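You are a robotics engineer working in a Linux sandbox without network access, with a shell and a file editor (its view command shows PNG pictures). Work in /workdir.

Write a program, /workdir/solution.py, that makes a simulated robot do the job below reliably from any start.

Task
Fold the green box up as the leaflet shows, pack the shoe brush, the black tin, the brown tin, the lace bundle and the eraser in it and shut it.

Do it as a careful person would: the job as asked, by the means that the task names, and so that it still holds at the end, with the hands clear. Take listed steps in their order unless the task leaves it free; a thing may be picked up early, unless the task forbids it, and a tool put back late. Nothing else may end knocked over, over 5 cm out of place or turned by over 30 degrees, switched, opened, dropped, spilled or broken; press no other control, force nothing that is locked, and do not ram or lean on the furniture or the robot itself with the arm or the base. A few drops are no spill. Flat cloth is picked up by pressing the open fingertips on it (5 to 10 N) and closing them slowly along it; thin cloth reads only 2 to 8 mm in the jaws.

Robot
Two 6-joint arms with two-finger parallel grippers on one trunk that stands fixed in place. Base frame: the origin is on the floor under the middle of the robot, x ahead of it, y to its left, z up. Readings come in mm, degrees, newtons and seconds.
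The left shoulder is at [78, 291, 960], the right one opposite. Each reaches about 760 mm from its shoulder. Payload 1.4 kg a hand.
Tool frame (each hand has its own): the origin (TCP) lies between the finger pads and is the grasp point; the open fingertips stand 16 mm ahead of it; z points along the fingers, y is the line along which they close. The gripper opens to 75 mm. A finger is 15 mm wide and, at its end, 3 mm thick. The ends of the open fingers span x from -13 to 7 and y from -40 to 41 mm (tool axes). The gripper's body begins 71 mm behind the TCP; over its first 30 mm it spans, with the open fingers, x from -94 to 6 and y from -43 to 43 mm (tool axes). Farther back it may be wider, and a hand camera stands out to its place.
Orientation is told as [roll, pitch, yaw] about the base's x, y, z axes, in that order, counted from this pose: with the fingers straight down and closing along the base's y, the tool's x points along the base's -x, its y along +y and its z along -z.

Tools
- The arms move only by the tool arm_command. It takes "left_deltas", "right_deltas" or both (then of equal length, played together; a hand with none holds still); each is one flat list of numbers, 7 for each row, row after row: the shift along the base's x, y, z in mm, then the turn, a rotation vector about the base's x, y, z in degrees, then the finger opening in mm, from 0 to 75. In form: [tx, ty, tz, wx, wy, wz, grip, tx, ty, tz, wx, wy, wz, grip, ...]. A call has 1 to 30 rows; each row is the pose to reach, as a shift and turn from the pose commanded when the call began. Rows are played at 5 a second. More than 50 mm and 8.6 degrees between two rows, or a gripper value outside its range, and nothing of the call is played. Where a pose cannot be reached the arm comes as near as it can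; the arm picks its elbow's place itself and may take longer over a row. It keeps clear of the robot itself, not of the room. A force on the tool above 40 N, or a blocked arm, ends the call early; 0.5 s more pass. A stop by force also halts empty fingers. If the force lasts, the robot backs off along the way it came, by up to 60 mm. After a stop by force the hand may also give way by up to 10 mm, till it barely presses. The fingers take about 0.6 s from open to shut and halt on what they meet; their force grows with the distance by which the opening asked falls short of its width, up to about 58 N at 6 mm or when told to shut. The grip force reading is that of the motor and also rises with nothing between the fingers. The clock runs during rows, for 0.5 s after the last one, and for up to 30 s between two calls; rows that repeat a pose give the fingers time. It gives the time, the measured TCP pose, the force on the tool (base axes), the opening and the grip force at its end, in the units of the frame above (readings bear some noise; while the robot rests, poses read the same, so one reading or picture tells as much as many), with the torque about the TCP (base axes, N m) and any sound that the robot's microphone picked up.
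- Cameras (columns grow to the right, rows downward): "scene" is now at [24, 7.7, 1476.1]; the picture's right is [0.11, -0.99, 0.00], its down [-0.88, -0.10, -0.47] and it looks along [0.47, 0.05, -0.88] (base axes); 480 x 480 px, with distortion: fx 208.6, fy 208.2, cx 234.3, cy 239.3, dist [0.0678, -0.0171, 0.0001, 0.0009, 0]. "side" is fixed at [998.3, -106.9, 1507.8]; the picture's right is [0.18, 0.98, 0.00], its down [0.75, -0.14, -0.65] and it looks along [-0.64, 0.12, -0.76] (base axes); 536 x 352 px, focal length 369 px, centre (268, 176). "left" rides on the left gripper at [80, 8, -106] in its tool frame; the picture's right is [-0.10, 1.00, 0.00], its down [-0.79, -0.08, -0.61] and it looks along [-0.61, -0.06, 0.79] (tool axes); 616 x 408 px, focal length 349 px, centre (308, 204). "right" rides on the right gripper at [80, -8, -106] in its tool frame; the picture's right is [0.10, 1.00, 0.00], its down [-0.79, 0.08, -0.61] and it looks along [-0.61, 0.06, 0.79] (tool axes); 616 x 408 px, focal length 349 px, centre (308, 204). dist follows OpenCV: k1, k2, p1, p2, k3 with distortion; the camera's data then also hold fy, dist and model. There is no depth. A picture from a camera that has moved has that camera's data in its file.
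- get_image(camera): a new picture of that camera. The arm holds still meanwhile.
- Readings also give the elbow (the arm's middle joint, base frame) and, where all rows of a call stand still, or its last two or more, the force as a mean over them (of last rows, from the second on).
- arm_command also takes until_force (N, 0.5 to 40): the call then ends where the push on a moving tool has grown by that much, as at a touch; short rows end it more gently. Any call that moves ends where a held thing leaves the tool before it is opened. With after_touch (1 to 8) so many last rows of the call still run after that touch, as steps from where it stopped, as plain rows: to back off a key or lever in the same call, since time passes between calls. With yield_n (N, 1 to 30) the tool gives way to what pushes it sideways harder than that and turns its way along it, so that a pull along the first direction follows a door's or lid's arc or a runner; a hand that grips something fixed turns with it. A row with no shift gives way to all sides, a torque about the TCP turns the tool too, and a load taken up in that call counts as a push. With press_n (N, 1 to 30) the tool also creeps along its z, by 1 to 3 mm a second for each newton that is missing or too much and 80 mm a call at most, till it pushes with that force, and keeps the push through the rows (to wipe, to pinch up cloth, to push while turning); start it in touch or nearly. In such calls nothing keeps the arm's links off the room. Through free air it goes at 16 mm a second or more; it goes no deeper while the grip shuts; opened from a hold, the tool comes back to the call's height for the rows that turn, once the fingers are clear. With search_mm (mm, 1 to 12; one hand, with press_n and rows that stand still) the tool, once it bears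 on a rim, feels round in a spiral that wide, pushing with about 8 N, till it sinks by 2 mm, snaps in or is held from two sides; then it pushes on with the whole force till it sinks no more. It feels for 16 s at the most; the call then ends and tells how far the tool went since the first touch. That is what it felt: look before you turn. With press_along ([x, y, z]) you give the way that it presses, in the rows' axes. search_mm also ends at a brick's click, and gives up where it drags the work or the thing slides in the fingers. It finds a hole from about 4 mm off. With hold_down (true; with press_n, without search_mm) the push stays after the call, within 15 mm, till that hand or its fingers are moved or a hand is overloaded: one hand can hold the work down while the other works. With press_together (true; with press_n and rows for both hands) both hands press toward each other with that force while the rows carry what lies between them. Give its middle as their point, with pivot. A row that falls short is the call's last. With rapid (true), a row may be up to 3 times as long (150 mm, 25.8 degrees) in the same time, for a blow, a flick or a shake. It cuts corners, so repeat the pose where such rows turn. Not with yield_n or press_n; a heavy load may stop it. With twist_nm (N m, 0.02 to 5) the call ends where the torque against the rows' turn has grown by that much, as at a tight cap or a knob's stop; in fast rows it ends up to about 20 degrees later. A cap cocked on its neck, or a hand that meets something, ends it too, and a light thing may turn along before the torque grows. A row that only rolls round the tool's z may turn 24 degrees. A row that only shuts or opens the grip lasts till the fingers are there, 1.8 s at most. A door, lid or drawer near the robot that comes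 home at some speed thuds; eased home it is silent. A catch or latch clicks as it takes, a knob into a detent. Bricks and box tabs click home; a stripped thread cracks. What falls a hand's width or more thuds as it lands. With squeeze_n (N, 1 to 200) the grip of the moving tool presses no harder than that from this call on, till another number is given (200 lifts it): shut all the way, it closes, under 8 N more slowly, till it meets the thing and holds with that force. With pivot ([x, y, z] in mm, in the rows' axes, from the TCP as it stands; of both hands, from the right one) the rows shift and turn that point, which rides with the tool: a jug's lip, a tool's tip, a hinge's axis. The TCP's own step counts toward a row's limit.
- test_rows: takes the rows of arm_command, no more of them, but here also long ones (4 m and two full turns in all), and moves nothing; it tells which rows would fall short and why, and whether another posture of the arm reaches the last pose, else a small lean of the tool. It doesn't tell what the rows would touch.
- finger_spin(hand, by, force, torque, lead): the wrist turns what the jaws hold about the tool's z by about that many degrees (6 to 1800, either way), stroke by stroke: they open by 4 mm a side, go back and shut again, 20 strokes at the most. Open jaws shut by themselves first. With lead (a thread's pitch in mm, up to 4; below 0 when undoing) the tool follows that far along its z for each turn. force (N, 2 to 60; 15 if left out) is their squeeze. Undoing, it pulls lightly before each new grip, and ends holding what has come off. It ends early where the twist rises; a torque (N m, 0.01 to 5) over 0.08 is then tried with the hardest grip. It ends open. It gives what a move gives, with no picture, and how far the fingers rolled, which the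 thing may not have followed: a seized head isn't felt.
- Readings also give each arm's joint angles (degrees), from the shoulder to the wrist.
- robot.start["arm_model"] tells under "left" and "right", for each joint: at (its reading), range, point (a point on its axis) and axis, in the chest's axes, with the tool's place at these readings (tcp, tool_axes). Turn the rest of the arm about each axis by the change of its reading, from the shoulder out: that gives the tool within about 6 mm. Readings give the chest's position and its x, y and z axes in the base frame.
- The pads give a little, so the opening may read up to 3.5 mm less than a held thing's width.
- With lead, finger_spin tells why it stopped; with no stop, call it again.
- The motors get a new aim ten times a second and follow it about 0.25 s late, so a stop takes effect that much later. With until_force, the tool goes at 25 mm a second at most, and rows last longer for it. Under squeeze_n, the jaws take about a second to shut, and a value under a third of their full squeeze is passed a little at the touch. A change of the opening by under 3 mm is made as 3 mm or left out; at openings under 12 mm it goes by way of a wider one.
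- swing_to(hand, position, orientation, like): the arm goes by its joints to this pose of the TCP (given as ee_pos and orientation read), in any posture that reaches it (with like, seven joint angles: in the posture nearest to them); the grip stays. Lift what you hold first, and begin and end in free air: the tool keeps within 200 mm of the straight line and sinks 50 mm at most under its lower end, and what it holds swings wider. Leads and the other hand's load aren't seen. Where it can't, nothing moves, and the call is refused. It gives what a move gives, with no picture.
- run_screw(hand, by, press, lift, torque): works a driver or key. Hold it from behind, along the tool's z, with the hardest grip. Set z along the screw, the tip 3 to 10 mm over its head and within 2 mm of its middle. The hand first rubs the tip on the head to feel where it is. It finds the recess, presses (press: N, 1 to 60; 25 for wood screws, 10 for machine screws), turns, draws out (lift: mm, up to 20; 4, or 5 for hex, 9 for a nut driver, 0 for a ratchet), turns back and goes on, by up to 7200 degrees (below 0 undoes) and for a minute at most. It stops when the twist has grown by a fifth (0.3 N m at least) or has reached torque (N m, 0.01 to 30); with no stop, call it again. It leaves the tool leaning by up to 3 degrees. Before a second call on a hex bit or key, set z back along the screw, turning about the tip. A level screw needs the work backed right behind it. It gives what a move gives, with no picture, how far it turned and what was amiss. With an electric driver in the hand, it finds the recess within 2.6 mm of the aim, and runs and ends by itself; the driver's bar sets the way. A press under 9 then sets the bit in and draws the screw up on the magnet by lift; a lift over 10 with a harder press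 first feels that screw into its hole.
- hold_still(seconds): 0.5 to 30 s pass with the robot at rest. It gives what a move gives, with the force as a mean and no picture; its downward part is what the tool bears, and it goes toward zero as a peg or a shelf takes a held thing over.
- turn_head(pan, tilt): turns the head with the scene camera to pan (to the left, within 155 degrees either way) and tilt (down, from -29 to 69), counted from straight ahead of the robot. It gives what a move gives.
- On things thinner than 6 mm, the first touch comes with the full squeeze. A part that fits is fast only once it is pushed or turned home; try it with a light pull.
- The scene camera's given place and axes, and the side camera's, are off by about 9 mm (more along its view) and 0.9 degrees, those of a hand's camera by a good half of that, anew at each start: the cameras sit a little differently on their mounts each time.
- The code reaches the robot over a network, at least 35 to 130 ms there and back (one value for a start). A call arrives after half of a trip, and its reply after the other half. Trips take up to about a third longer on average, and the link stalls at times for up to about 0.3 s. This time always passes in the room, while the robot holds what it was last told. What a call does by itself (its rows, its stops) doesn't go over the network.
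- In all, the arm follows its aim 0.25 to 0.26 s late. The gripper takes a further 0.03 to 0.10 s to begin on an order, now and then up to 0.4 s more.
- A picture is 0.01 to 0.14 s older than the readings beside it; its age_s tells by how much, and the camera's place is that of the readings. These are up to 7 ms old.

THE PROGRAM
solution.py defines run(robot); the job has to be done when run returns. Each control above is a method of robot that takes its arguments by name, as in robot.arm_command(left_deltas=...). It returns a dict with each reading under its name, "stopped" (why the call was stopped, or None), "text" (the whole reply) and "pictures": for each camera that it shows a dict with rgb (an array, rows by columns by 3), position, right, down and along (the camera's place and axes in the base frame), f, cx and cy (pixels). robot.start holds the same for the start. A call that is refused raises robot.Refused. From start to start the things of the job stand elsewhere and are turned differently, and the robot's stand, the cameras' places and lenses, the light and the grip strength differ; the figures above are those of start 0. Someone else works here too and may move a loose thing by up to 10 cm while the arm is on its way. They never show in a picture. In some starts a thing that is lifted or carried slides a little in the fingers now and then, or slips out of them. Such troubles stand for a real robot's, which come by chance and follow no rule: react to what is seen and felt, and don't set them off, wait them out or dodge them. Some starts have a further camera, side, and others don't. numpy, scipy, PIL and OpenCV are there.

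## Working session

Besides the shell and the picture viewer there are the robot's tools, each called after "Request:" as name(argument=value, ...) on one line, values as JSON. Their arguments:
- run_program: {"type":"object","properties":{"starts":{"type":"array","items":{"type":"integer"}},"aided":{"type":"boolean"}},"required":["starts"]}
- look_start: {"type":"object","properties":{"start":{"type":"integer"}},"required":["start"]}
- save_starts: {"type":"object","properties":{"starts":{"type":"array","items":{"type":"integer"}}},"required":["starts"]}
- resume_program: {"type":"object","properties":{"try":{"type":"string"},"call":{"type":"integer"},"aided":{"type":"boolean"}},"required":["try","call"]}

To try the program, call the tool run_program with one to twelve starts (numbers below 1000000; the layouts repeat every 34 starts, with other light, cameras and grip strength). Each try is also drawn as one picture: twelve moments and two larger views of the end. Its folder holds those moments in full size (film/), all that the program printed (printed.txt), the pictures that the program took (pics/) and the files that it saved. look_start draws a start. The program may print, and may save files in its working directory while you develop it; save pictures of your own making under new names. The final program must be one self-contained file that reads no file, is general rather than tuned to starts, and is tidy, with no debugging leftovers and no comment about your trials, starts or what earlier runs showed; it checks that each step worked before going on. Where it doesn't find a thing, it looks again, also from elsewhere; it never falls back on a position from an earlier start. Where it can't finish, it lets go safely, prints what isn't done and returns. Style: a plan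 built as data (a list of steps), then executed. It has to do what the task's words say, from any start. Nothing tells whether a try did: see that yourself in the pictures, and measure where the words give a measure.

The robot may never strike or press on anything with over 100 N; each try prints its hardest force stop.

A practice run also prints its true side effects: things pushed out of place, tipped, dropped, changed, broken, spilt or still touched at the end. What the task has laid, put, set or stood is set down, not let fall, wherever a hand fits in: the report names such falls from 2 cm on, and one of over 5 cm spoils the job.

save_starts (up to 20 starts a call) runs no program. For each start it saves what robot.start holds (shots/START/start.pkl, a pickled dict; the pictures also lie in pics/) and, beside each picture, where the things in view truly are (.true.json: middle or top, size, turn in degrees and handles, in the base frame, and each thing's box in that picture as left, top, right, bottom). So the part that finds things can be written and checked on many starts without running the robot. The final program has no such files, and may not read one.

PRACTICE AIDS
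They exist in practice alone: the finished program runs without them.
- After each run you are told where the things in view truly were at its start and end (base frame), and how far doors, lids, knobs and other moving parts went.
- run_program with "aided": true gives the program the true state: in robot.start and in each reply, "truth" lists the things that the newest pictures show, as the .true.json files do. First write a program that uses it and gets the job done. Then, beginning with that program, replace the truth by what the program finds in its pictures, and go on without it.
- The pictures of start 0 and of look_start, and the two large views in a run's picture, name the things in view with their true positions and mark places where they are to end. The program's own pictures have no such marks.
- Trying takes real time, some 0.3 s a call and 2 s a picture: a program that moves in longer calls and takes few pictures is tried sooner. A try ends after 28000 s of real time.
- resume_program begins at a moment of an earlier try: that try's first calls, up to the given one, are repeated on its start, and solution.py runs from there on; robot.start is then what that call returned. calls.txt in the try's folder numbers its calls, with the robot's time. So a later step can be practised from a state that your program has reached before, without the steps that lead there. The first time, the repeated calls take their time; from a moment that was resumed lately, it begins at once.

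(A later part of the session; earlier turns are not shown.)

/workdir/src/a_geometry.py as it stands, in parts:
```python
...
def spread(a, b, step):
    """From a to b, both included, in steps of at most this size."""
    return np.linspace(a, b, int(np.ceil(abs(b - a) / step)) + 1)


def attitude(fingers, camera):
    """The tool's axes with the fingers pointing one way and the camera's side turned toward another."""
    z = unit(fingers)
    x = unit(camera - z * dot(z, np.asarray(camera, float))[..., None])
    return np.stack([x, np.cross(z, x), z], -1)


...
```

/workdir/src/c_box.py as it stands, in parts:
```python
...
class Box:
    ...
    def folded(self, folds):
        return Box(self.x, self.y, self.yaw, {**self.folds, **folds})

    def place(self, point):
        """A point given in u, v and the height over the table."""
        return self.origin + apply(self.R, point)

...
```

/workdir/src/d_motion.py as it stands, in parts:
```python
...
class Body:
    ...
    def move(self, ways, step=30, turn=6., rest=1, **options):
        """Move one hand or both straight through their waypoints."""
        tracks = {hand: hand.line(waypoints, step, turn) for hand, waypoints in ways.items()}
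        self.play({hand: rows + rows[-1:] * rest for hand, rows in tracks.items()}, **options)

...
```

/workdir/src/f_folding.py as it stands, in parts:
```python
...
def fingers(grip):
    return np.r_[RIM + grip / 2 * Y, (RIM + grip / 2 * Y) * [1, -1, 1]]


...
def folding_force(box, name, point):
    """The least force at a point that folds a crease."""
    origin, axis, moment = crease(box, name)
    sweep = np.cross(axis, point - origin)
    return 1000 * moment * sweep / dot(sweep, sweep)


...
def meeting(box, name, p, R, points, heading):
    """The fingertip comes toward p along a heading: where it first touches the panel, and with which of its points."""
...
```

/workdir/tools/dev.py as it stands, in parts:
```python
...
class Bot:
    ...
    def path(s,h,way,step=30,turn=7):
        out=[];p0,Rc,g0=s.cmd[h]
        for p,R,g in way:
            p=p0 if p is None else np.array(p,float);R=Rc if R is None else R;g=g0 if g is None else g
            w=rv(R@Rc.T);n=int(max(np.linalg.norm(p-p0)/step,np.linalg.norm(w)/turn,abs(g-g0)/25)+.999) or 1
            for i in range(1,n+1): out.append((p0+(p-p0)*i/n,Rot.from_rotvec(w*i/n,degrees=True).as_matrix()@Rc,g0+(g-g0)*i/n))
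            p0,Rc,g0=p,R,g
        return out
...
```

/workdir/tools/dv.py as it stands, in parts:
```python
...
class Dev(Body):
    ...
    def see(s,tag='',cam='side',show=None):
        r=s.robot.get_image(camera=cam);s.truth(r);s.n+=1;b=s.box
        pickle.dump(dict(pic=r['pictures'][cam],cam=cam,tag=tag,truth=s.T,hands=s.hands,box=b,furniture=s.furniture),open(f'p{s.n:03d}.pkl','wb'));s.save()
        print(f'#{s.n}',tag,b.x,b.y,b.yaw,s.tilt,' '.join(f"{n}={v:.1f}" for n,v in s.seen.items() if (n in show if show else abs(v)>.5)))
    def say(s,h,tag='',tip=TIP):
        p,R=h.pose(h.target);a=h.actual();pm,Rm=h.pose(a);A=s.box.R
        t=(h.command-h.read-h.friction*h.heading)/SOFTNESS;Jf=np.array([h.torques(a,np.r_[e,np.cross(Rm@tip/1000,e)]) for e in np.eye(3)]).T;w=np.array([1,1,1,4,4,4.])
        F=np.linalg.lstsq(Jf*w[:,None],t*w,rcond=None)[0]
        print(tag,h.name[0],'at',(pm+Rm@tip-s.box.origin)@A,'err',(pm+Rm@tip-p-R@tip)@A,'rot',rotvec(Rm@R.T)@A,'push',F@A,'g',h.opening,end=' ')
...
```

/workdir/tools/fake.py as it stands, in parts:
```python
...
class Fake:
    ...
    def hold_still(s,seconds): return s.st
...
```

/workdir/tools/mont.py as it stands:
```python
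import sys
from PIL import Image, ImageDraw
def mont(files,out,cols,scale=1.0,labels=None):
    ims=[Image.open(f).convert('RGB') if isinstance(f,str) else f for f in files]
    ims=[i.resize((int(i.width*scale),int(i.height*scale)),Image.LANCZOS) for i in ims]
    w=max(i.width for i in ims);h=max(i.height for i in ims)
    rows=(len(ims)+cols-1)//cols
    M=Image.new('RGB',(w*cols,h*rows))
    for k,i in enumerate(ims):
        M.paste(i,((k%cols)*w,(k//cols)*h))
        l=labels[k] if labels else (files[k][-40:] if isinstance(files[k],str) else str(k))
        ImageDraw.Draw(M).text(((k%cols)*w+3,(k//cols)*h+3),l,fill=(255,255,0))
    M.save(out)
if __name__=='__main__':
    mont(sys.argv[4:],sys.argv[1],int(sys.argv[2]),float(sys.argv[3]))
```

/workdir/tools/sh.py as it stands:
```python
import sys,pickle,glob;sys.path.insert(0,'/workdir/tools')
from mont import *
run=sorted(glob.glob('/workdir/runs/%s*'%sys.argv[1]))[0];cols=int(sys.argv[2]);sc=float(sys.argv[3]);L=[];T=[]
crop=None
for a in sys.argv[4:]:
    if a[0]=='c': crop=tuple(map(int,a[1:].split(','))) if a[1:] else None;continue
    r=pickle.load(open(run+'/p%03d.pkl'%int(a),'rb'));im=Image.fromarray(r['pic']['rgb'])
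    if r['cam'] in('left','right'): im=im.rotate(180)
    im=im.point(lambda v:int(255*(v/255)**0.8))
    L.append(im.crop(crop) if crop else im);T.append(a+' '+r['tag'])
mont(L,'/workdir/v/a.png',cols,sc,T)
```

Request:
run_program(starts=[12], aided=true)

```text
start 12: the program ran to its end; ended at 55 s after 55 calls; force stops 0; side effects: kit box is still touched; picture: runs/021_start12/film.png
truly, at the start (base frame, mm): green box middle [339.0, 81.0, 741.0], turned 39.0 degrees; shoe brush middle [586.0, -159.0, 760.0], turned -49.0 degrees; green box inside top [338.0, 82.0, 743.0], turned 39.0 degrees; black tin middle [628.0, -63.0, 759.0], turned -49.0 degrees; brown tin middle [687.0, -131.0, 759.0], turned -49.0 degrees; lace bundle middle [484.0, -194.0, 758.0], turned -49.0 degrees; eraser middle [548.0, -268.0, 759.0], turned -49.0 degrees; green box left side middle [239.0, 0.0, 741.0], turned to 0.0 degrees (shut 90.0, open 0.0); green box back wall middle [264.0, 173.0, 741.0], turned to -0.0 degrees (shut 90.0, open 0.0); green box left back ear middle [165.0, 92.0, 741.0], turned to 0.0 degrees (shut 90.0, open 0.0); green box left front ear middle [313.0, -91.0, 741.0], turned to -0.0 degrees (shut 90.0, open 0.0); green box front wall middle [413.0, -11.0, 741.0], turned to -0.0 degrees (shut 90.0, open 0.0); green box right side middle [438.0, 161.0, 741.0], turned to 0.0 degrees (shut 90.0, open 0.0); green box right back ear middle [364.0, 253.0, 741.0], turned to 0.0 degrees (shut 90.0, open 0.0); green box lid middle [193.0, 261.0, 741.0], turned to 0.0 degrees (shut 90.0, open 0.0); green box wall top middle [432.0, -34.0, 741.0], turned to -0.0 degrees (shut 90.0, open 0.0)
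truly, at the end (base frame, mm): green box middle [338.0, 80.0, 741.0], turned 38.0 degrees; shoe brush middle [586.0, -159.0, 760.0], turned -49.0 degrees; green box inside top [337.0, 81.0, 743.0], turned 38.0 degrees; black tin middle [628.0, -63.0, 759.0], turned -49.0 degrees; brown tin middle [687.0, -131.0, 759.0], turned -49.0 degrees; lace bundle middle [484.0, -194.0, 758.0], turned -49.0 degrees; eraser middle [548.0, -268.0, 759.0], turned -49.0 degrees; green box back wall middle [265.0, 173.0, 741.0], turned to 0.1 degrees (shut 90.0, open 0.0); green box right side middle [428.0, 150.0, 765.0], turned to 60.4 degrees (shut 90.0, open 0.0); green box left side middle [237.0, 1.0, 742.0], turned to 0.1 degrees (shut 90.0, open 0.0); green box right front ear middle [501.0, 58.0, 765.0], turned to -0.0 degrees (shut 90.0, open 0.0); green box left back ear middle [165.0, 93.0, 742.0], turned to 0.1 degrees (shut 90.0, open 0.0); green box front wall middle [411.0, -14.0, 741.0], turned to -0.0 degrees (shut 90.0, open 0.0); green box right back ear middle [356.0, 243.0, 765.0], turned to 0.1 degrees (shut 90.0, open 0.0); green box wall top middle [429.0, -37.0, 742.0], turned to -0.0 degrees (shut 90.0, open 0.0); green box left front ear middle [310.0, -92.0, 742.0], turned to -0.0 degrees (shut 90.0, open 0.0)
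truly, parts that move: green box left side turns from 90 (shut) to 0 (open) degrees: 0 at the start, 0 to 0.1 on the way, 0.1 at the end; green box back wall turns from 90 (shut) to 0 (open) degrees: -0 at the start, -0 to 0.1 on the way, 0.1 at the end; green box left back ear turns from 90 (shut) to 0 (open) degrees: 0 at the start, 0 to 0.1 on the way, 0.1 at the end; green box left front ear turns from 90 (shut) to 0 (open) degrees: -0 at the start, -0 to -0 on the way, -0 at the end; green box front wall turns from 90 (shut) to 0 (open) degrees: -0 at the start, -0 to -0 on the way, -0 at the end; green box right side turns from 90 (shut) to 0 (open) degrees: 0 at the start, 0 to 118.4 on the way, 60.4 at the end; green box right back ear turns from 90 (shut) to 0 (open) degrees: 0 at the start, 0 to 0.1 on the way, 0.1 at the end; green box lid turns from 90 (shut) to 0 (open) degrees: 0 at the start, 0 to 0 on the way, 0 at the end
 -12.4] rot [-1.   0.2 -0.1] push [-10.9   0.5   0.9] g 51.0 #9 44 338.0 80.0 38.0 (0, 741.0) right=27.5
10 l at [149.1 -49.4  20.2] err [  1.6  -2.2 -11.2] rot [-0.4  0.  -0.3] push [-9.8  0.3 -0.2] g 50.8 #10 36 338.0 79.0 38.0 (0, 741.0) right=22.7
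11 l at [152.1 -48.7  13.3] err [  0.7  -2.2 -12.6] rot [-0.1  0.2 -0.6] push [-9.2  0.3 -0.6] g 50.8 #11 29 338.0 79.0 38.0 (0, 741.0) right=14.5
12 l at [154.8 -45.8  18.8] err [ 3.4  0.6 -7. ] rot [ 0.1  0.1 -0.5] push [-0.6 -0.   2.5] g 49.9 #12 29 338.0 79.0 38.0 (0, 741.0) right=10.2
13 l at [164.1 -44.9  25.2] err [ 0.8  1.3 -0.6] rot [0.3 0.2 0. ] push [-0.1 -0.2  0.2] g 49.9 #13 29 338.0 79.0 38.0 (0, 741.0) right=10.2
14 l at [164.  -43.9   9.2] err [ 0.6  2.4 -2.6] rot [0.3 0.3 0. ] push [-0.2 -0.1  0.9] g 49.9 #14 15 338.0 79.0 38.0 (0, 741.0) right=10.2
15 l at [154.7 -44.    9.7] err [ 5.9  2.4 -3.1] rot [ 0.2 -0.6  0.1] push [-1.  -0.2  1.3] g 50.2 #15 30 338.0 79.0 38.0 (0, 741.0) right=10.4
16 l at [150.2 -45.   20.8] err [6.5 1.6 0.3] rot [-0.  -0.9  0.4] push [-6.4 -0.3  1.3] g 50.5 #16 40 338.0 79.0 38.0 (0, 741.0) right=23.1
17 l at [148.5 -44.7  24.4] err [11.1  2.  -2.8] rot [ 0.  -1.6  0.4] push [-6.6 -0.4  2.5] g 50.5 #17 50 338.0 79.0 38.0 (0, 741.0) right=27.2
18 l at [143.1 -44.7  33. ] err [13.1  2.1  0.2] rot [-0.1 -2.2  0.2] push [-6.5 -0.4  1.8] g 50.5 #18 60 338.0 79.0 38.0 (0, 741.0) right=38.1
19 l at [137.5 -44.6  39.2] err [15.7  2.3  2.3] rot [ 0.2 -2.5  0.1] push [-6.5 -0.8  1.3] g 50.5 #19 70 338.0 79.0 38.0 (0, 741.0) right=47.1
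20 l at [124.1 -44.9  46.6] err [11.2  2.2  7.1] rot [ 0.2 -2.7 -0.3] push [-6.4 -0.6 -1.3] g 50.5 #20 80 338.0 79.0 38.0 (0, 741.0) right=65.0
21 l at [ 95.1 -46.1  45.3] err [-10.7   1.1   4.8] rot [ 0.3  1.4 -0.3] push [-4.5  0.1 -1.8] g 50.5 #21 90 338.0 79.0 38.0 (0, 741.0) right=99.5
22 l at [ 88.2 -46.2  43.9] err [-12.7   1.1   3.6] rot [ 0.4  1.8 -0.2] push [-4.1  0.1 -2.2] g 50.2 #22 97 338.0 79.0 38.0 (0, 741.0) right=108.9
23 l at [ 81.6 -46.   40.9] err [-14.    1.4   1.8] rot [ 0.5  2.2 -0.1] push [-3.9  0.2 -2.5] g 50.2 #23 105 338.0 79.0 38.0 (0, 741.0) right=118.4
24 l at [113.7 -45.8  40.6] err [3.1 1.4 1.4] rot [ 0.2 -0.3 -0.5] push [-0.5 -0.2 -0.5] g 50.2 #24 105 338.0 79.0 38.0 (0, 741.0) right=78.6
25 l at [121.7 -46.5  80.6] err [1.1 0.5 1.5] rot [ 0.3 -0.3  0. ] push [-0.2 -0.2 -0.6] g 49.9 #25 105 338.0 79.0 38.0 (0, 741.0) right=60.4
#26  338.0 79.0 38.0 (0, 741.0) right=60.4
#27  338.0 80.0 38.0 (0, 741.0) right=60.4
```

```bash
cd /workdir; head -12 runs/021_start12/printed.txt; python3 tools/sh.py 021 3 0.8 2 9 16 21 23 26
```

```text
#1  339.0 81.0 39.0 (0, 741.0) 
   plan 28.3 left (-50, 1, 0)
 r at [-28.8  44.1   8.9] err [-1.5 -1.4  2.7] rot [-0.3  0.1  0.1] push [  4.3   0.9 -18.1] g 0.0 #2 held 339.0 81.0 39.0 (0, 741.0) 
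in l at [152.6 -50.2  -0.4] err [-1.8 -0.2 -0.4] rot [-0.3  1.   0.5] push [-9.5  0.3 -3. ] g 50.8 #3  339.0 81.0 39.0 (0, 741.0) right=0.0
4 l at [152.5 -50.2   0.1] err [-1.9 -0.2  0.1] rot [-0.2  0.7  0.4] push [-9.6  0.2 -0.2] g 50.8 #4 0 339.0 81.0 39.0 (0, 741.0) right=0.0
5 l at [152.1 -50.4   7.5] err [-2.  -0.4  0.1] rot [-0.2  0.6  0.3] push [-9.8  0.3  0.9] g 50.8 #5 8 339.0 81.0 39.0 (0, 741.0) right=7.7
6 l at [150.7 -51.1  13.4] err [-2.1 -1.1 -1.3] rot [-0.2  0.5  0.2] push [-10.4   0.3   1.9] g 51.0 #6 16 338.0 80.0 39.0 (0, 741.0) right=13.8
7 l at [150.  -52.2  16.5] err [-1.1 -2.4 -6.8] rot [-0.7  0.4 -0.1] push [-10.8   0.7   2.2] g 51.0 #7 26 338.0 80.0 38.0 (0, 741.0) right=17.6
8 l at [149.1 -50.   19.9] err [  1.7  -2.7 -11.5] rot [-0.9  0.2 -0.1] push [-11.1   0.6   2.1] g 51.0 #8 36 338.0 80.0 38.0 (0, 741.0) right=21.7
9 l at [146.7 -50.3  24.7] err [  3.9  -2.9 -12.4] rot [-1.   0.2 -0.1] push [-10.9   0.5   0.9] g 51.0 #9 44 338.0 80.0 38.0 (0, 741.0) right=27.5
10 l at [149.1 -49.4  20.2] err [  1.6  -2.2 -11.2] rot [-0.4  0.  -0.3] push [-9.8  0.3 -0.2] g 50.8 #10 36 338.0 79.0 38.0 (0, 741.0) right=22.7
11 l at [152.1 -48.7  13.3] err [  0.7  -2.2 -12.6] rot [-0.1  0.2 -0.6] push [-9.2  0.3 -0.6] g 50.8 #11 29 338.0 79.0 38.0 (0, 741.0) right=14.5Traceback (most recent call last):
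  File "/workdir/tools/sh.py", line 10, in <module>
    L.append(im.crop(crop) if crop else im);T.append(a+' '+r['tag'])
                                                     ~~~~~^~~~~~~~~
TypeError: can only concatenate str (not "int") to str
```

```bash
cd /workdir; sed -i "s/a+' '+r\['tag'\]/a+' '+str(r['tag'])/" tools/sh.py; cat > solution.py <<'E'
import sys;sys.path.insert(0,'/workdir/tools')
from dv import *
class D(Dev,Folder): pass
def run(robot):
    B=D(robot,12);name='right';s=1;h=B.left;box=B.box;out=box.R@X;along=box.R@Y
    R=attitude(-Z*cos(8)-out*sin(8),along);pts=fingers(0)
    def at(th,k=1,back=0):
        b=box.folded({name:th});n=b.frames[name][0]@Z
        c,t=meeting(b,name,b.on(name,(101.5+42,-50,-1.5)),R,pts,n)
        return way(c-n*back,R,0,k*folding_force(b,name,c),t),t
    B.move({h:[way(box.place((150,-50,80)),R,0),at(55,0,5)[0]]})
    for top,wait in((125,0),(125,10),(145,0),(160,0),(175,0),(175,10)):
        r=B.box.folds[name]
        B.move({h:[at(th,.75*(th-r)/(top-r))[0] for th in spread(r,top,10)]},step=8);B.say(h,'',at(top)[1]);B.see(top,'side',[name])
        if wait: robot.hold_still(seconds=wait);B.see('waited','side',[name])
        B.move({h:[at(th,0)[0] for th in spread(top,60,10)]},step=10);B.see('free','side',[name])
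E
```

```text
(no output)
```

Request:
resume_program(try="021_start12", call=53, aided=true)

```text
start 12: the program ran to its end; ended at 114 s after 29 calls; force stops 0; side effects: kit box is still touched; picture: runs/022_start12/film.png
truly, at the start (base frame, mm): green box middle [339.0, 81.0, 741.0], turned 39.0 degrees; shoe brush middle [586.0, -159.0, 760.0], turned -49.0 degrees; green box inside top [338.0, 82.0, 743.0], turned 39.0 degrees; black tin middle [628.0, -63.0, 759.0], turned -49.0 degrees; brown tin middle [687.0, -131.0, 759.0], turned -49.0 degrees; lace bundle middle [484.0, -194.0, 758.0], turned -49.0 degrees; eraser middle [548.0, -268.0, 759.0], turned -49.0 degrees; green box left side middle [239.0, 0.0, 741.0], turned to 0.0 degrees (shut 90.0, open 0.0); green box back wall middle [264.0, 173.0, 741.0], turned to -0.0 degrees (shut 90.0, open 0.0); green box left back ear middle [165.0, 92.0, 741.0], turned to 0.0 degrees (shut 90.0, open 0.0); green box left front ear middle [313.0, -91.0, 741.0], turned to -0.0 degrees (shut 90.0, open 0.0); green box front wall middle [413.0, -11.0, 741.0], turned to -0.0 degrees (shut 90.0, open 0.0); green box right side middle [438.0, 161.0, 741.0], turned to 0.0 degrees (shut 90.0, open 0.0); green box right back ear middle [364.0, 253.0, 741.0], turned to 0.0 degrees (shut 90.0, open 0.0); green box lid middle [193.0, 261.0, 741.0], turned to 0.0 degrees (shut 90.0, open 0.0); green box wall top middle [432.0, -34.0, 741.0], turned to -0.0 degrees (shut 90.0, open 0.0)
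truly, at the end (base frame, mm): green box middle [338.0, 80.0, 741.0], turned 38.0 degrees; shoe brush middle [586.0, -159.0, 760.0], turned -49.0 degrees; green box inside top [337.0, 81.0, 743.0], turned 38.0 degrees; black tin middle [628.0, -63.0, 759.0], turned -49.0 degrees; brown tin middle [687.0, -131.0, 759.0], turned -49.0 degrees; lace bundle middle [484.0, -194.0, 758.0], turned -49.0 degrees; eraser middle [548.0, -268.0, 759.0], turned -49.0 degrees; green box right side middle [419.0, 143.0, 768.0], turned to 87.3 degrees (shut 90.0, open 0.0); green box right front ear middle [496.0, 55.0, 768.0], turned to -13.0 degrees (shut 90.0, open 0.0); green box back wall middle [266.0, 173.0, 741.0], turned to 0.1 degrees (shut 90.0, open 0.0); green box left side middle [237.0, 1.0, 742.0], turned to 0.1 degrees (shut 90.0, open 0.0); green box left back ear middle [165.0, 94.0, 742.0], turned to 0.1 degrees (shut 90.0, open 0.0); green box front wall middle [411.0, -13.0, 742.0], turned to -0.0 degrees (shut 90.0, open 0.0); green box right back ear middle [353.0, 239.0, 768.0], turned to -13.0 degrees (shut 90.0, open 0.0); green box wall top middle [429.0, -37.0, 742.0], turned to -0.0 degrees (shut 90.0, open 0.0); green box left front ear middle [310.0, -92.0, 742.0], turned to -0.0 degrees (shut 90.0, open 0.0)
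truly, parts that move: green box left side turns from 90 (shut) to 0 (open) degrees: 0 at the start, 0 to 0.1 on the way, 0.1 at the end; green box back wall turns from 90 (shut) to 0 (open) degrees: -0 at the start, -0 to 0.1 on the way, 0.1 at the end; green box left back ear turns from 90 (shut) to 0 (open) degrees: 0 at the start, 0 to 0.1 on the way, 0.1 at the end; green box left front ear turns from 90 (shut) to 0 (open) degrees: -0 at the start, -0 to -0 on the way, -0 at the end; green box front wall turns from 90 (shut) to 0 (open) degrees: -0 at the start, -0 to -0 on the way, -0 at the end; green box right side turns from 90 (shut) to 0 (open) degrees: 0 at the start, 0 to 146.5 on the way, 87.3 at the end; green box right back ear turns from 90 (shut) to 0 (open) degrees: 0 at the start, -27.9 to 0.1 on the way, -13 at the end; green box lid turns from 90 (shut) to 0 (open) degrees: 0 at the start, 0 to 0 on the way, 0 at the end
resumed 0.8
 l at [ 78.3 -48.9  34.3] err [ 0.8  1.1 -3.6] rot [0.2 0.1 0.4] push [-3.5  0.1 -1. ] g 0.0 #1 125 338.0 80.0 38.0 (0, 741.0) right=126.0
#2 free 338.0 80.0 38.0 (0, 741.0) right=66.4
 l at [ 77.  -46.5  35.2] err [-0.5  3.5 -2.6] rot [ 0.5  0.  -0.1] push [-3.5 -0.1 -1.3] g 0.0 #3 125 338.0 80.0 38.0 (0, 741.0) right=126.6
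#4 waited 338.0 80.0 38.0 (0, 741.0) right=126.9
#5 free 338.0 80.0 38.0 (0, 741.0) right=75.0
 l at [ 73.1 -48.5  29.5] err [6.9 1.5 1.5] rot [ 0.2 -1.   0.3] push [-3.5 -0.3 -4. ] g 0.0 #6 145 338.0 80.0 38.0 (0, 741.0) right=135.7
#7 free 338.0 80.0 38.0 (0, 741.0) right=77.6
 l at [ 70.6 -50.1  27.7] err [10.3 -0.1  9.9] rot [-0.4 -1.5  0.4] push [-3.  -0.4 -7.5] g 0.0 #8 160 338.0 80.0 38.0 (0, 741.0) right=140.2
#9 free 338.0 80.0 38.0 (0, 741.0) right=80.4
 l at [ 73.1 -49.6  24.4] err [13.3  0.4 17.9] rot [ 0.  -2.   0.3] push [ -2.4  -0.9 -11.2] g 0.0 #10 175 338.0 80.0 38.0 (0, 741.0) right=142.7
#11 free 338.0 80.0 38.0 (0, 741.0) right=82.6
 l at [ 71.  -49.3  24.7] err [11.2  0.7 18.2] rot [ 0.1 -1.5  0.6] push [ -2.1  -0.9 -11.4] g 0.0 #12 175 338.0 80.0 38.0 (0, 741.0) right=144.0
#13 waited 338.0 80.0 38.0 (0, 741.0) right=146.5
#14 free 338.0 80.0 38.0 (0, 741.0) right=87.3
```

```bash
cd /workdir; ls; wc -l src/* tools/*; cat src/a_geometry.py src/b_arm.py
```

```text
cal0.pkl
cal12.pkl
pics
runs
shots
solution.py
src
start0
states
tools
v
     74 src/a_geometry.py
    118 src/b_arm.py
     67 src/c_box.py
    167 src/d_motion.py
    163 src/f_folding.py
      0 tools/__pycache__
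     60 tools/cal.py
     20 tools/cal1.py
     29 tools/cal2.py
     18 tools/cal3.py
     61 tools/dev.py
     47 tools/dev2.py
     34 tools/dev3.py
     49 tools/dv.py
     24 tools/fake.py
     62 tools/flat.py
     35 tools/geo.py
     31 tools/kin.py
     26 tools/kp.py
     15 tools/mont.py
     11 tools/sh.py
     69 tools/tmpl.py
   1180 total
import itertools

import cv2
import numpy as np
from scipy.ndimage import map_coordinates
from scipy.optimize import least_squares
from scipy.spatial.transform import Rotation

# Lengths are in mm, angles in degrees, forces in N and moments in N m.
X, Y, Z = np.eye(3)
TABLE = 740.0


class Trouble(Exception):
    """A step cannot be done as things stand."""


def sin(a):
    return np.sin(np.radians(a))


def cos(a):
    return np.cos(np.radians(a))


def atan2(y, x):
    return np.degrees(np.arctan2(y, x))


def wrap(a):
    return (a + 180) % 360 - 180


def norm(v):
    return np.linalg.norm(v, axis=-1)


def unit(v):
    v = np.asarray(v, float)
    return v / np.maximum(norm(v), 1e-9)[..., None]


def dot(a, b):
    return (a * b).sum(-1)


def rot(w):
    """Rotation matrices of rotation vectors."""
    return Rotation.from_rotvec(np.array(w, float), degrees=True).as_matrix()


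def rotvec(R):
    return Rotation.from_matrix(R).as_rotvec(degrees=True)


def apply(R, v):
    return (R @ np.asarray(v, float)[..., None])[..., 0]


def spread(a, b, step):
    """From a to b, both included, in steps of at most this size."""
    return np.linspace(a, b, int(np.ceil(abs(b - a) / step)) + 1)


def attitude(fingers, camera):
    """The tool's axes with the fingers pointing one way and the camera's side turned toward another."""
    z = unit(fingers)
    x = unit(camera - z * dot(z, np.asarray(camera, float))[..., None])
    return np.stack([x, np.cross(z, x), z], -1)


def leaning(lean, toward, roll):
    """Fingers down with the camera's side at azimuth roll, then tipped to point toward an azimuth."""
    return rot(lean * np.array([sin(toward), -cos(toward), 0])) @ attitude(-Z, np.array([cos(roll), sin(roll), 0]))
# ---------------------------------------------------------------- the arms

SOFTNESS = np.array([.716, .716, .716, 5.2, 5.2, 5.2])   # a joint's give, degrees per N m
FLEX = np.array([.05, .05, .03, .3, .3, .1])             # give that the motors do not read
PLAY = np.array([0, 0, 0, .15, .15, .3])
TIP = np.array([0, 0, 16.])
# Balls that cover the hand (x, y, z, radius); a finger's y counts from its pad.
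FINGER_BALLS = np.array([[0, 1, 11, 6], [-3, 2, 0, 9], [-4, 4, -15, 11], [-23, 3, -15, 10], [-6, 8, -35, 14],
                         [-36, 6, -35, 15], [-6, 13, -55, 16], [-40, 13, -55, 16], [-76, 13, -55, 18]], float)
BODY_BALLS = np.array([[-12, 26, -68, 20], [-12, -26, -68, 20], [-66, 26, -68, 20], [-66, -26, -68, 20],
                       [-44, 0, -95, 33], [-44, 0, -130, 33], [-44, 0, -168, 35],
                       [88, 0, -114, 22], [52, 0, -114, 13], [20, 0, -114, 13]], float)
RADII = np.r_[np.repeat(FINGER_BALLS[:, 3], 2), BODY_BALLS[:, 3], 37, 46, 38, 38, 38, 38, 50, 40, 40, 40]


class Arm:
    """Kinematics of one arm in the angles azimuth, shoulder, elbow, wrist pitch, wrist swing and roll.

    The motors' readings differ from the true angles; `errors` holds the joints' offsets (0:6), the shift of
    the arm's foot (6:9), of its camera (9:12), the camera's turn (12:15), and extra flex and play (15:27).
    """

    def __init__(self, name, start):
        model, used = start["arm_model"][name], [0, 1, 3, 4, 5, 6]
        origin, axes = np.array(start["chest position"]), np.array(start["chest axes"])
        point, axis = np.array(model["point"])[used] @ axes + origin, np.array(model["axis"])[used] @ axes
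        tcp, R = model["tcp"] @ axes + origin, rot(rotvec((model["tool_axes"] @ axes).T))
        wrist = point[5] + R[:, 2] * dot(point[4] - point[5], R[:, 2])
        self.name = name
        self.foot = np.r_[point[0, :2], point[1, 2]]
        self.lengths = norm(np.diff([self.foot, *point[1:4], wrist], axis=0))
        self.wrist = (wrist - tcp) @ R
        now = self.angles(tcp, R)
        sign = np.sign(dot(self.chain(now)[3], axis))[:, None]
        spans = np.array(model["range"])[used] - np.array(model["at"])[used, None]
        self.low, self.high = np.sort(now[:, None] + sign * spans).T
        self.errors = np.zeros(27)

    def chain(self, a):
        """The tool's place and axes, and a point and the axis of each joint."""
        o = np.zeros_like(a[..., 0])
        out, across = np.stack([cos(a[..., 0]), sin(a[..., 0]), o], -1), np.stack([-sin(a[..., 0]), cos(a[..., 0]), o], -1)
        points, pitch = [self.foot + 0 * out, self.foot + self.lengths[0] * out], o
        for i in (1, 2, 3):
            pitch = pitch + a[..., i]
            link = cos(pitch)[..., None] * out - sin(pitch)[..., None] * Z
            points.append(points[-1] + self.lengths[i] * link)
        swing = sin(pitch)[..., None] * out + cos(pitch)[..., None] * Z
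        z = cos(a[..., 4:5]) * link + sin(a[..., 4:5]) * across
        side = cos(a[..., 4:5]) * across - sin(a[..., 4:5]) * link
        c, s = cos(a[..., 5:]), sin(a[..., 5:])
        R = np.stack([s * side - c * swing, c * side + s * swing, z], -1)
        return (points[4] - R @ self.wrist, R, np.stack(points + points[-1:], -2),
                np.stack([Z + 0 * out, across, across, across, swing, z], -2))

    def angles(self, p, R):
        """The angles for a pose of the tool, NaN where it is too far."""
        w, z = p + R @ self.wrist - self.foot, R[..., 2]
        azimuth = atan2(w[..., 1], w[..., 0])
        o = np.zeros_like(azimuth)
        out, across = np.stack([cos(azimuth), sin(azimuth), o], -1), np.stack([-sin(azimuth), cos(azimuth), o], -1)
        swing, pitch = np.degrees(np.arcsin(np.clip(dot(z, across), -1, 1))), atan2(-z[..., 2], dot(z, out))
        offset, upper, fore, link = self.lengths
        r, down = dot(w, out) - offset - link * cos(pitch), -w[..., 2] - link * sin(pitch)
        bend = (r * r + down * down - upper ** 2 - fore ** 2) / (2 * upper * fore)
        elbow = np.degrees(np.arccos(np.where(abs(bend) < 1, bend, np.nan)))
        shoulder = atan2(down, r) - atan2(fore * sin(elbow), upper + fore * cos(elbow))
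        along = cos(pitch)[..., None] * out - sin(pitch)[..., None] * Z
        side = cos(swing)[..., None] * across - sin(swing)[..., None] * along
        roll = atan2(dot(R[..., 1], np.cross(along, across)), dot(R[..., 1], side))
        return np.stack([azimuth, shoulder, elbow, wrap(pitch - shoulder - elbow), swing, roll], -1)

    def torques(self, a, wrench):
        """The joint torques with which the tool exerts a force and a moment about the TCP."""
        p, _, points, axes = self.chain(a)
        return dot(axes, np.cross((p[..., None, :] - points) / 1000, wrench[..., None, :3]) + wrench[..., None, 3:])

    def weight(self, a):
        """The torques of the arm's own weight."""
        p, R, points, axes = self.chain(a)
        masses = [(1.5, 1, points[..., 1:3, :].mean(-2)), (1., 2, points[..., 2:4, :].mean(-2)),
                  (.9, 3, points[..., 4, :]), (.7, 5, p + R @ np.array([-40, 0, -100.]))]
        return sum(dot(axes, np.cross(c[..., None, :] - points, -.0098 * m * Z)) * (np.arange(6) <= last)
                   for m, last, c in masses)

    def misreading(self, a, errors=None, weight=None):
        """The true angles less those that are read."""
        e, t = self.errors if errors is None else errors, self.weight(a) if weight is None else weight
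        return e[:6] + (FLEX + e[15:21]) * t + (PLAY + e[21:]) * np.tanh(10 * t)

    def solve(self, p, R):
        """The true angles that truly put the tool there."""
        return self.angles(p - self.errors[6:9], R)

    def pose(self, a):
        p, R = self.chain(a)[:2]
        return p + self.errors[6:9], R

    def aim(self, a, torques=0):
        """The angles to command for true angles while the joints push with these torques."""
        return a - self.misreading(a) + (SOFTNESS + FLEX) * torques

    def room(self, a):
        """Degrees left to the nearest end of a joint, or to the stretched elbow."""
        left = np.minimum(np.minimum(a - self.low, self.high - a).min(-1), a[..., 2] - 15)
        return np.nan_to_num(left, nan=-99)

    def balls(self, a, grip):
        """The middles of the balls that cover the hand and the arm; RADII go with them."""
        p, R, points, axes = self.chain(a)
        grip = np.broadcast_to(grip, a.shape[:-1])[..., None, None]
        sides = np.tile([[1, 1, 1], [1, -1, 1]], (len(FINGER_BALLS), 1))
        fingers = (np.repeat(FINGER_BALLS[:, :3], 2, 0) + grip / 2 * Y) * sides
        local = np.concatenate([fingers, BODY_BALLS[:, :3] + 0 * grip], -2)
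        shoulder, elbow, fore, wrist = (points[..., i, :] for i in (1, 2, 3, 4))
        links = [wrist + 45 * axes[..., 4, :], fore, *(fore + (elbow - fore) * t for t in (.2, .4, .6, .8, 1)),
                 *(elbow + (shoulder - elbow) * t for t in (.25, .5, .75))]
        return np.concatenate([p[..., None, :] + local @ np.swapaxes(R, -1, -2), np.stack(links, -2)], -2) + self.errors[6:9]wc: tools/__pycache__: Is a directory
```

```bash
cd /workdir; cat src/c_box.py src/d_motion.py
```

```text
# ---------------------------------------------------------------- the box

CARD = 3.0


def rectangle(u, v0, v1):
    return [(-u, v0), (u, v0), (u, v1), (-u, v1)]


def blank():
    """Each panel of the flat blank: its parent, the way out from its crease, the crease's distance, its outline.

    u runs from the base's middle to the right side, v to the lid.
    """
    tabs = [(-95.5, -203.3), (-73, -203.3), (-72, -206.3), (-41, -206.3), (-40, -203.3)]
    panels = {
        "base": (None, X, 0, rectangle(101.5, -91.5, 91.5)),
        "front": ("base", -Y, 91.5, rectangle(101.5, -144.5, -91.5)),
        "top": ("front", -Y, 144.5, [(-98.3, -151.5), (98.3, -151.5), (101.5, -144.5), (-101.5, -144.5)]),
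        "inner": ("top", -Y, 151.5, tabs + [(-u, v) for u, v in tabs[::-1]] + [(98.3, -151.5), (-98.3, -151.5)]),
        "back": ("base", Y, 91.5, rectangle(101.5, 91.5, 144.5)),
        "lid": ("back", Y, 144.5, rectangle(97, 144.5, 317.5)),
        "tuck": ("lid", Y, 317.5, [(-92, 317.5), (92, 317.5), (80, 362), (-80, 362)]),
    }
    ear = np.array([(104.5, 88), (152.3, 88), (152.3, 129), (143, 148), (104.5, 148)])
    wing = np.array([(97, 150), (106, 152.5), (113, 157), (124, 169), (132, 181.5), (141.7, 200), (141.7, 293.5),
                     (97, 310.5)])
    for side, s in (("left", -1), ("right", 1)):
        panels[side] = ("base", s * X, 101.5, np.array([(101.5, -88), (154.4, -88), (154.4, 88), (101.5, 88)]) * [s, 1])
        panels[side + " front ear"] = (side, -Y, 88, ear * [s, -1])
        panels[side + " back ear"] = (side, Y, 88, ear * [s, 1])
        panels[side + " wing"] = ("lid", s * X, 97, wing * [s, 1])
    return {name: (*p[:3], np.c_[p[3], np.zeros(len(p[3]))]) for name, p in panels.items()}


PANELS = blank()


class Box:
    """Where the box stands and how far each crease is folded."""

    def __init__(self, x, y, yaw, folds=()):
        self.x, self.y, self.yaw = x, y, yaw
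        self.folds = {**dict.fromkeys(PANELS, 0.), **dict(folds)}
        self.R, self.origin = rot(yaw * Z), np.array([x, y, TABLE])
        self.frames = {None: (self.R, self.origin + CARD / 2 * Z)}
        for name, (parent, out, distance, _) in PANELS.items():
            R, t = self.frames[parent]
            turned = R @ rot(np.cross(out, Z) * self.folds[name])
            self.frames[name] = turned, t + (R - turned) @ out * distance

    def folded(self, folds):
        return Box(self.x, self.y, self.yaw, {**self.folds, **folds})

    def place(self, point):
        """A point given in u, v and the height over the table."""
        return self.origin + apply(self.R, point)

    def on(self, name, point):
        """Where a point of the flat blank is now; its third value counts inward from the card's middle."""
        R, t = self.frames[name]
        return t + apply(R, point)

    def blocks(self, without=()):
        """The panels as obstacles."""
        spans = {name: (p[3].min(0), p[3].max(0)) for name, p in PANELS.items() if name not in without}
        return [(self.on(name, (a + b) / 2), self.frames[name][0], (b - a + CARD * Z) / 2) for name, (a, b) in spans.items()]
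# ---------------------------------------------------------------- moving

BEAM = (np.array([42, 0, 847.]), np.eye(3), np.array([122, 440, 48.]))   # the robot's own cross beam
TABLETOP = (np.array([400, 0, TABLE - 500]), np.eye(3), np.array([900, 900, 500.]))
FINGERS = np.arange(len(RADII)) < 2 * len(FINGER_BALLS)


def gaps(balls, blocks):
    """The distance from each ball to the nearest block."""
    middles, axes, halves = (np.array(part) for part in zip(*blocks))
    local = (balls @ np.concatenate(axes, 1)).reshape(*balls.shape[:-1], -1, 3) - np.einsum("bi,bij->bj", middles, axes)
    return norm(np.maximum(abs(local) - halves, 0)).min(-1) - RADII


def between(balls, others):
    """The distance from each pose of one arm to the nearest of the other arm's poses."""
    b = others.reshape(-1, 3)
    d = np.sqrt(np.maximum(dot(balls, balls)[..., None] + dot(b, b) - 2 * balls @ b.T, 0))
    return ((d - np.resize(RADII, len(b))).min(-1) - RADII).min(-1)


def way(p, R, grip, force=(0, 0, 0), tip=TIP, moment=(0, 0, 0)):
    """A waypoint: the tool's point tip is at p and exerts a force and a moment there."""
    lever = R @ tip
    return p - lever, R, grip, np.r_[force, moment + np.cross(lever / 1000, force)]


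class Hand(Arm):
    """An arm with what it was last told and what it last read."""

    def __init__(self, name, start):
        super().__init__(name, start)
        self.friction = np.array([.2, .5, .5, .45, .35, .3])   # how far a joint stays behind its command
        self.grip, self.wrench, self.heading = start[name + "_grip_width"], np.zeros(6), np.zeros(6)
        self.note(start)
        self.let_be()

    def note(self, reply):
        R = Rotation.from_euler("xyz", reply[self.name + "_orientation"], degrees=True).as_matrix() * [-1, 1, -1]
        self.read = self.angles(np.array(reply[self.name + "_ee_pos"]), R)
        self.opening = reply[self.name + "_grip_width"]

    def let_be(self):
        """Take the pose that is read as the one commanded."""
        self.command, self.wrench, self.heading = self.read, np.zeros(6), np.zeros(6)
        self.target = self.actual()

    def actual(self):
        """The true angles now."""
        load = self.command - self.read
        load = (load - np.clip(load, -self.friction, self.friction)) / SOFTNESS
        return self.read + self.misreading(self.read) - FLEX * load

    def at(self, tip=TIP):
        p, R = self.pose(self.actual())
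        return p + R @ tip

    def line(self, waypoints, step=30, turn=6.):
        """The rows (angles, opening, wrench) that lead straight through the waypoints."""
        rows, (p0, R0), grip0, wrench0 = [], self.pose(self.target), self.grip, self.wrench
        for p, R, grip, wrench in waypoints:
            w = rotvec(R @ R0.T)
            n = int(max(norm(p - p0) / step, norm(w) / turn, norm((wrench - wrench0)[:3]) / 3.1) + 1)
            t = np.arange(1, n + 1)[:, None] / n
            rows += zip(self.solve(p0 + (p - p0) * t, rot(w * t) @ R0), grip0 + (grip - grip0) * t[:, 0],
                        wrench0 + (wrench - wrench0) * t)
            p0, R0, grip0, wrench0 = p, R, grip, wrench
        if min(self.room(row[0]) for row in rows) < -1:
            raise Trouble(f"the {self.name} hand cannot reach that")
        return rows

    def commands(self, rows):
        """The angles to command for these rows, with the joints' give and friction allowed for."""
        out = []
        for a, self.grip, self.wrench in rows:
            self.heading = np.clip(self.heading + (a - self.target) / .15, -1, 1)
            self.target = a
            aim = self.aim(a, self.torques(a, self.wrench)) + self.friction * self.heading
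            out.append(np.r_[np.clip(aim, self.low + .3, self.high - .3), self.grip])
        return out


class Body:
    """Both arms, and the way to the robot."""

    def __init__(self, robot):
        self.robot, self.reply = robot, robot.start
        self.hands = self.left, self.right = Hand("left", robot.start), Hand("right", robot.start)
        self.furniture = [BEAM]

    def other(self, hand):
        return self.right if hand is self.left else self.left

    def play(self, tracks, **options):
        """Play rows for one hand or both."""
        count = max(map(len, tracks.values()))
        commands = {h: np.array([np.r_[h.command, h.grip]] + h.commands(rows + rows[-1:] * (count - len(rows))))
                    for h, rows in tracks.items()}
        times = [0.]
        poses = [h.chain(c[:, :6])[:2] for h, c in commands.items()]
        sizes = np.max([np.maximum(norm(np.diff(p, axis=0)) / 46, norm(rotvec(R[1:] @ R[:-1].swapaxes(1, 2))) / 8)
                        for p, R in poses], 0)
        for i, size in enumerate(sizes):
            times += list(i + np.linspace(0, 1, int(size) + 2)[1:])
        commands = {h: np.stack([np.interp(times, range(len(c)), column) for column in c.T], 1) for h, c in commands.items()}
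        for first in range(0, len(times) - 1, 30):
            deltas = {}
            for hand, c in commands.items():
                c = c[first:first + 31]
                p, R = hand.chain(c[:, :6])[:2]
                deltas[hand.name + "_deltas"] = np.c_[p - p[0], rotvec(R @ R[0].T), np.clip(c[:, 6], 0, 75)][1:].ravel().tolist()
                hand.command = c[-1, :6]
            self.reply = self.robot.arm_command(**deltas, **options)
            for hand in self.hands:
                hand.note(self.reply)
            short = [line for line in self.reply["text"].split("\n") if "out of reach" in line]
            if self.reply["stopped"] or short:
                for hand in tracks:
                    hand.let_be()
                raise Trouble(f"a move was cut short: {self.reply['stopped'] or short[0]}")

    def move(self, ways, step=30, turn=6., rest=1, **options):
        """Move one hand or both straight through their waypoints."""
        tracks = {hand: hand.line(waypoints, step, turn) for hand, waypoints in ways.items()}
        self.play({hand: rows + rows[-1:] * rest for hand, rows in tracks.items()}, **options)

    def clearance(self, hand, a, grip, blocks, others=None):
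        """How far an arm in these postures stays from the furniture, the table, the blocks and the other arm."""
        balls = hand.balls(a, grip)
        free = gaps(balls, self.furniture + [TABLETOP] + blocks).min(-1)
        return free if others is None else np.minimum(free, between(balls, others) - 10)

    def travel(self, hand, goal, grip, blocks):
        """Go through free air to a posture, by the shortest of many detours that keeps clear of everything."""
        other, start = self.other(hand), hand.target
        others, width = other.balls(other.actual(), other.opening), max(grip, hand.opening)
        weights = np.array([1, 1, 1, .8, .7, .6])

        def raised(a, height):
            p, R = hand.pose(a)
            return hand.solve(p + height * Z, R)

        def through(stops):
            legs = [np.linspace(a, b, int(abs((b - a) * weights).max() / 3) + 2)[1:] for a, b in zip(stops, stops[1:])]
            return np.concatenate(legs)

        random = np.random.default_rng(0)
        ends = self.clearance(hand, np.array([start, goal]), width, blocks, others)
        routes = [[start, goal]] + [[start, raised(start, a), raised(goal, b), goal]
                                    for a, b in itertools.product((0, 40, 90, 160, 240), repeat=2)]
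        detours = (start + goal) / 2 + random.normal(size=(120, 6)) * [35, 25, 25, 20, 20, 20] - [0, 15, 0, 0, 0, 0]
        routes += [[start, raised(start, random.uniform(0, 120)), a, raised(goal, random.uniform(0, 120)), goal] for a in detours]
        routes = [np.array(r) for r in routes if hand.room(np.array(r)[1:]).min() > 0]
        best, best_margin = None, -8
        for route in sorted(routes, key=lambda r: abs(np.diff(r, axis=0) * weights).max(1).sum()):
            path = through(route)
            gone = np.arange(1, len(path) + 1)
            wanted = np.minimum(np.minimum(ends[0] + 3 * gone - 4, ends[1] + 3 * gone[::-1] - 4), 30)
            margin = (self.clearance(hand, path, width, blocks, others) - wanted).min()
            if margin > best_margin:
                best, best_margin = path, margin
            if margin >= 0:
                break
        if best is None:
            raise Trouble(f"no clear way for the {hand.name} hand")
        path = list(best[:-1][1::2]) + [goal, goal]
        self.play({hand: [(a, grip, np.zeros(6)) for a in path]})
```

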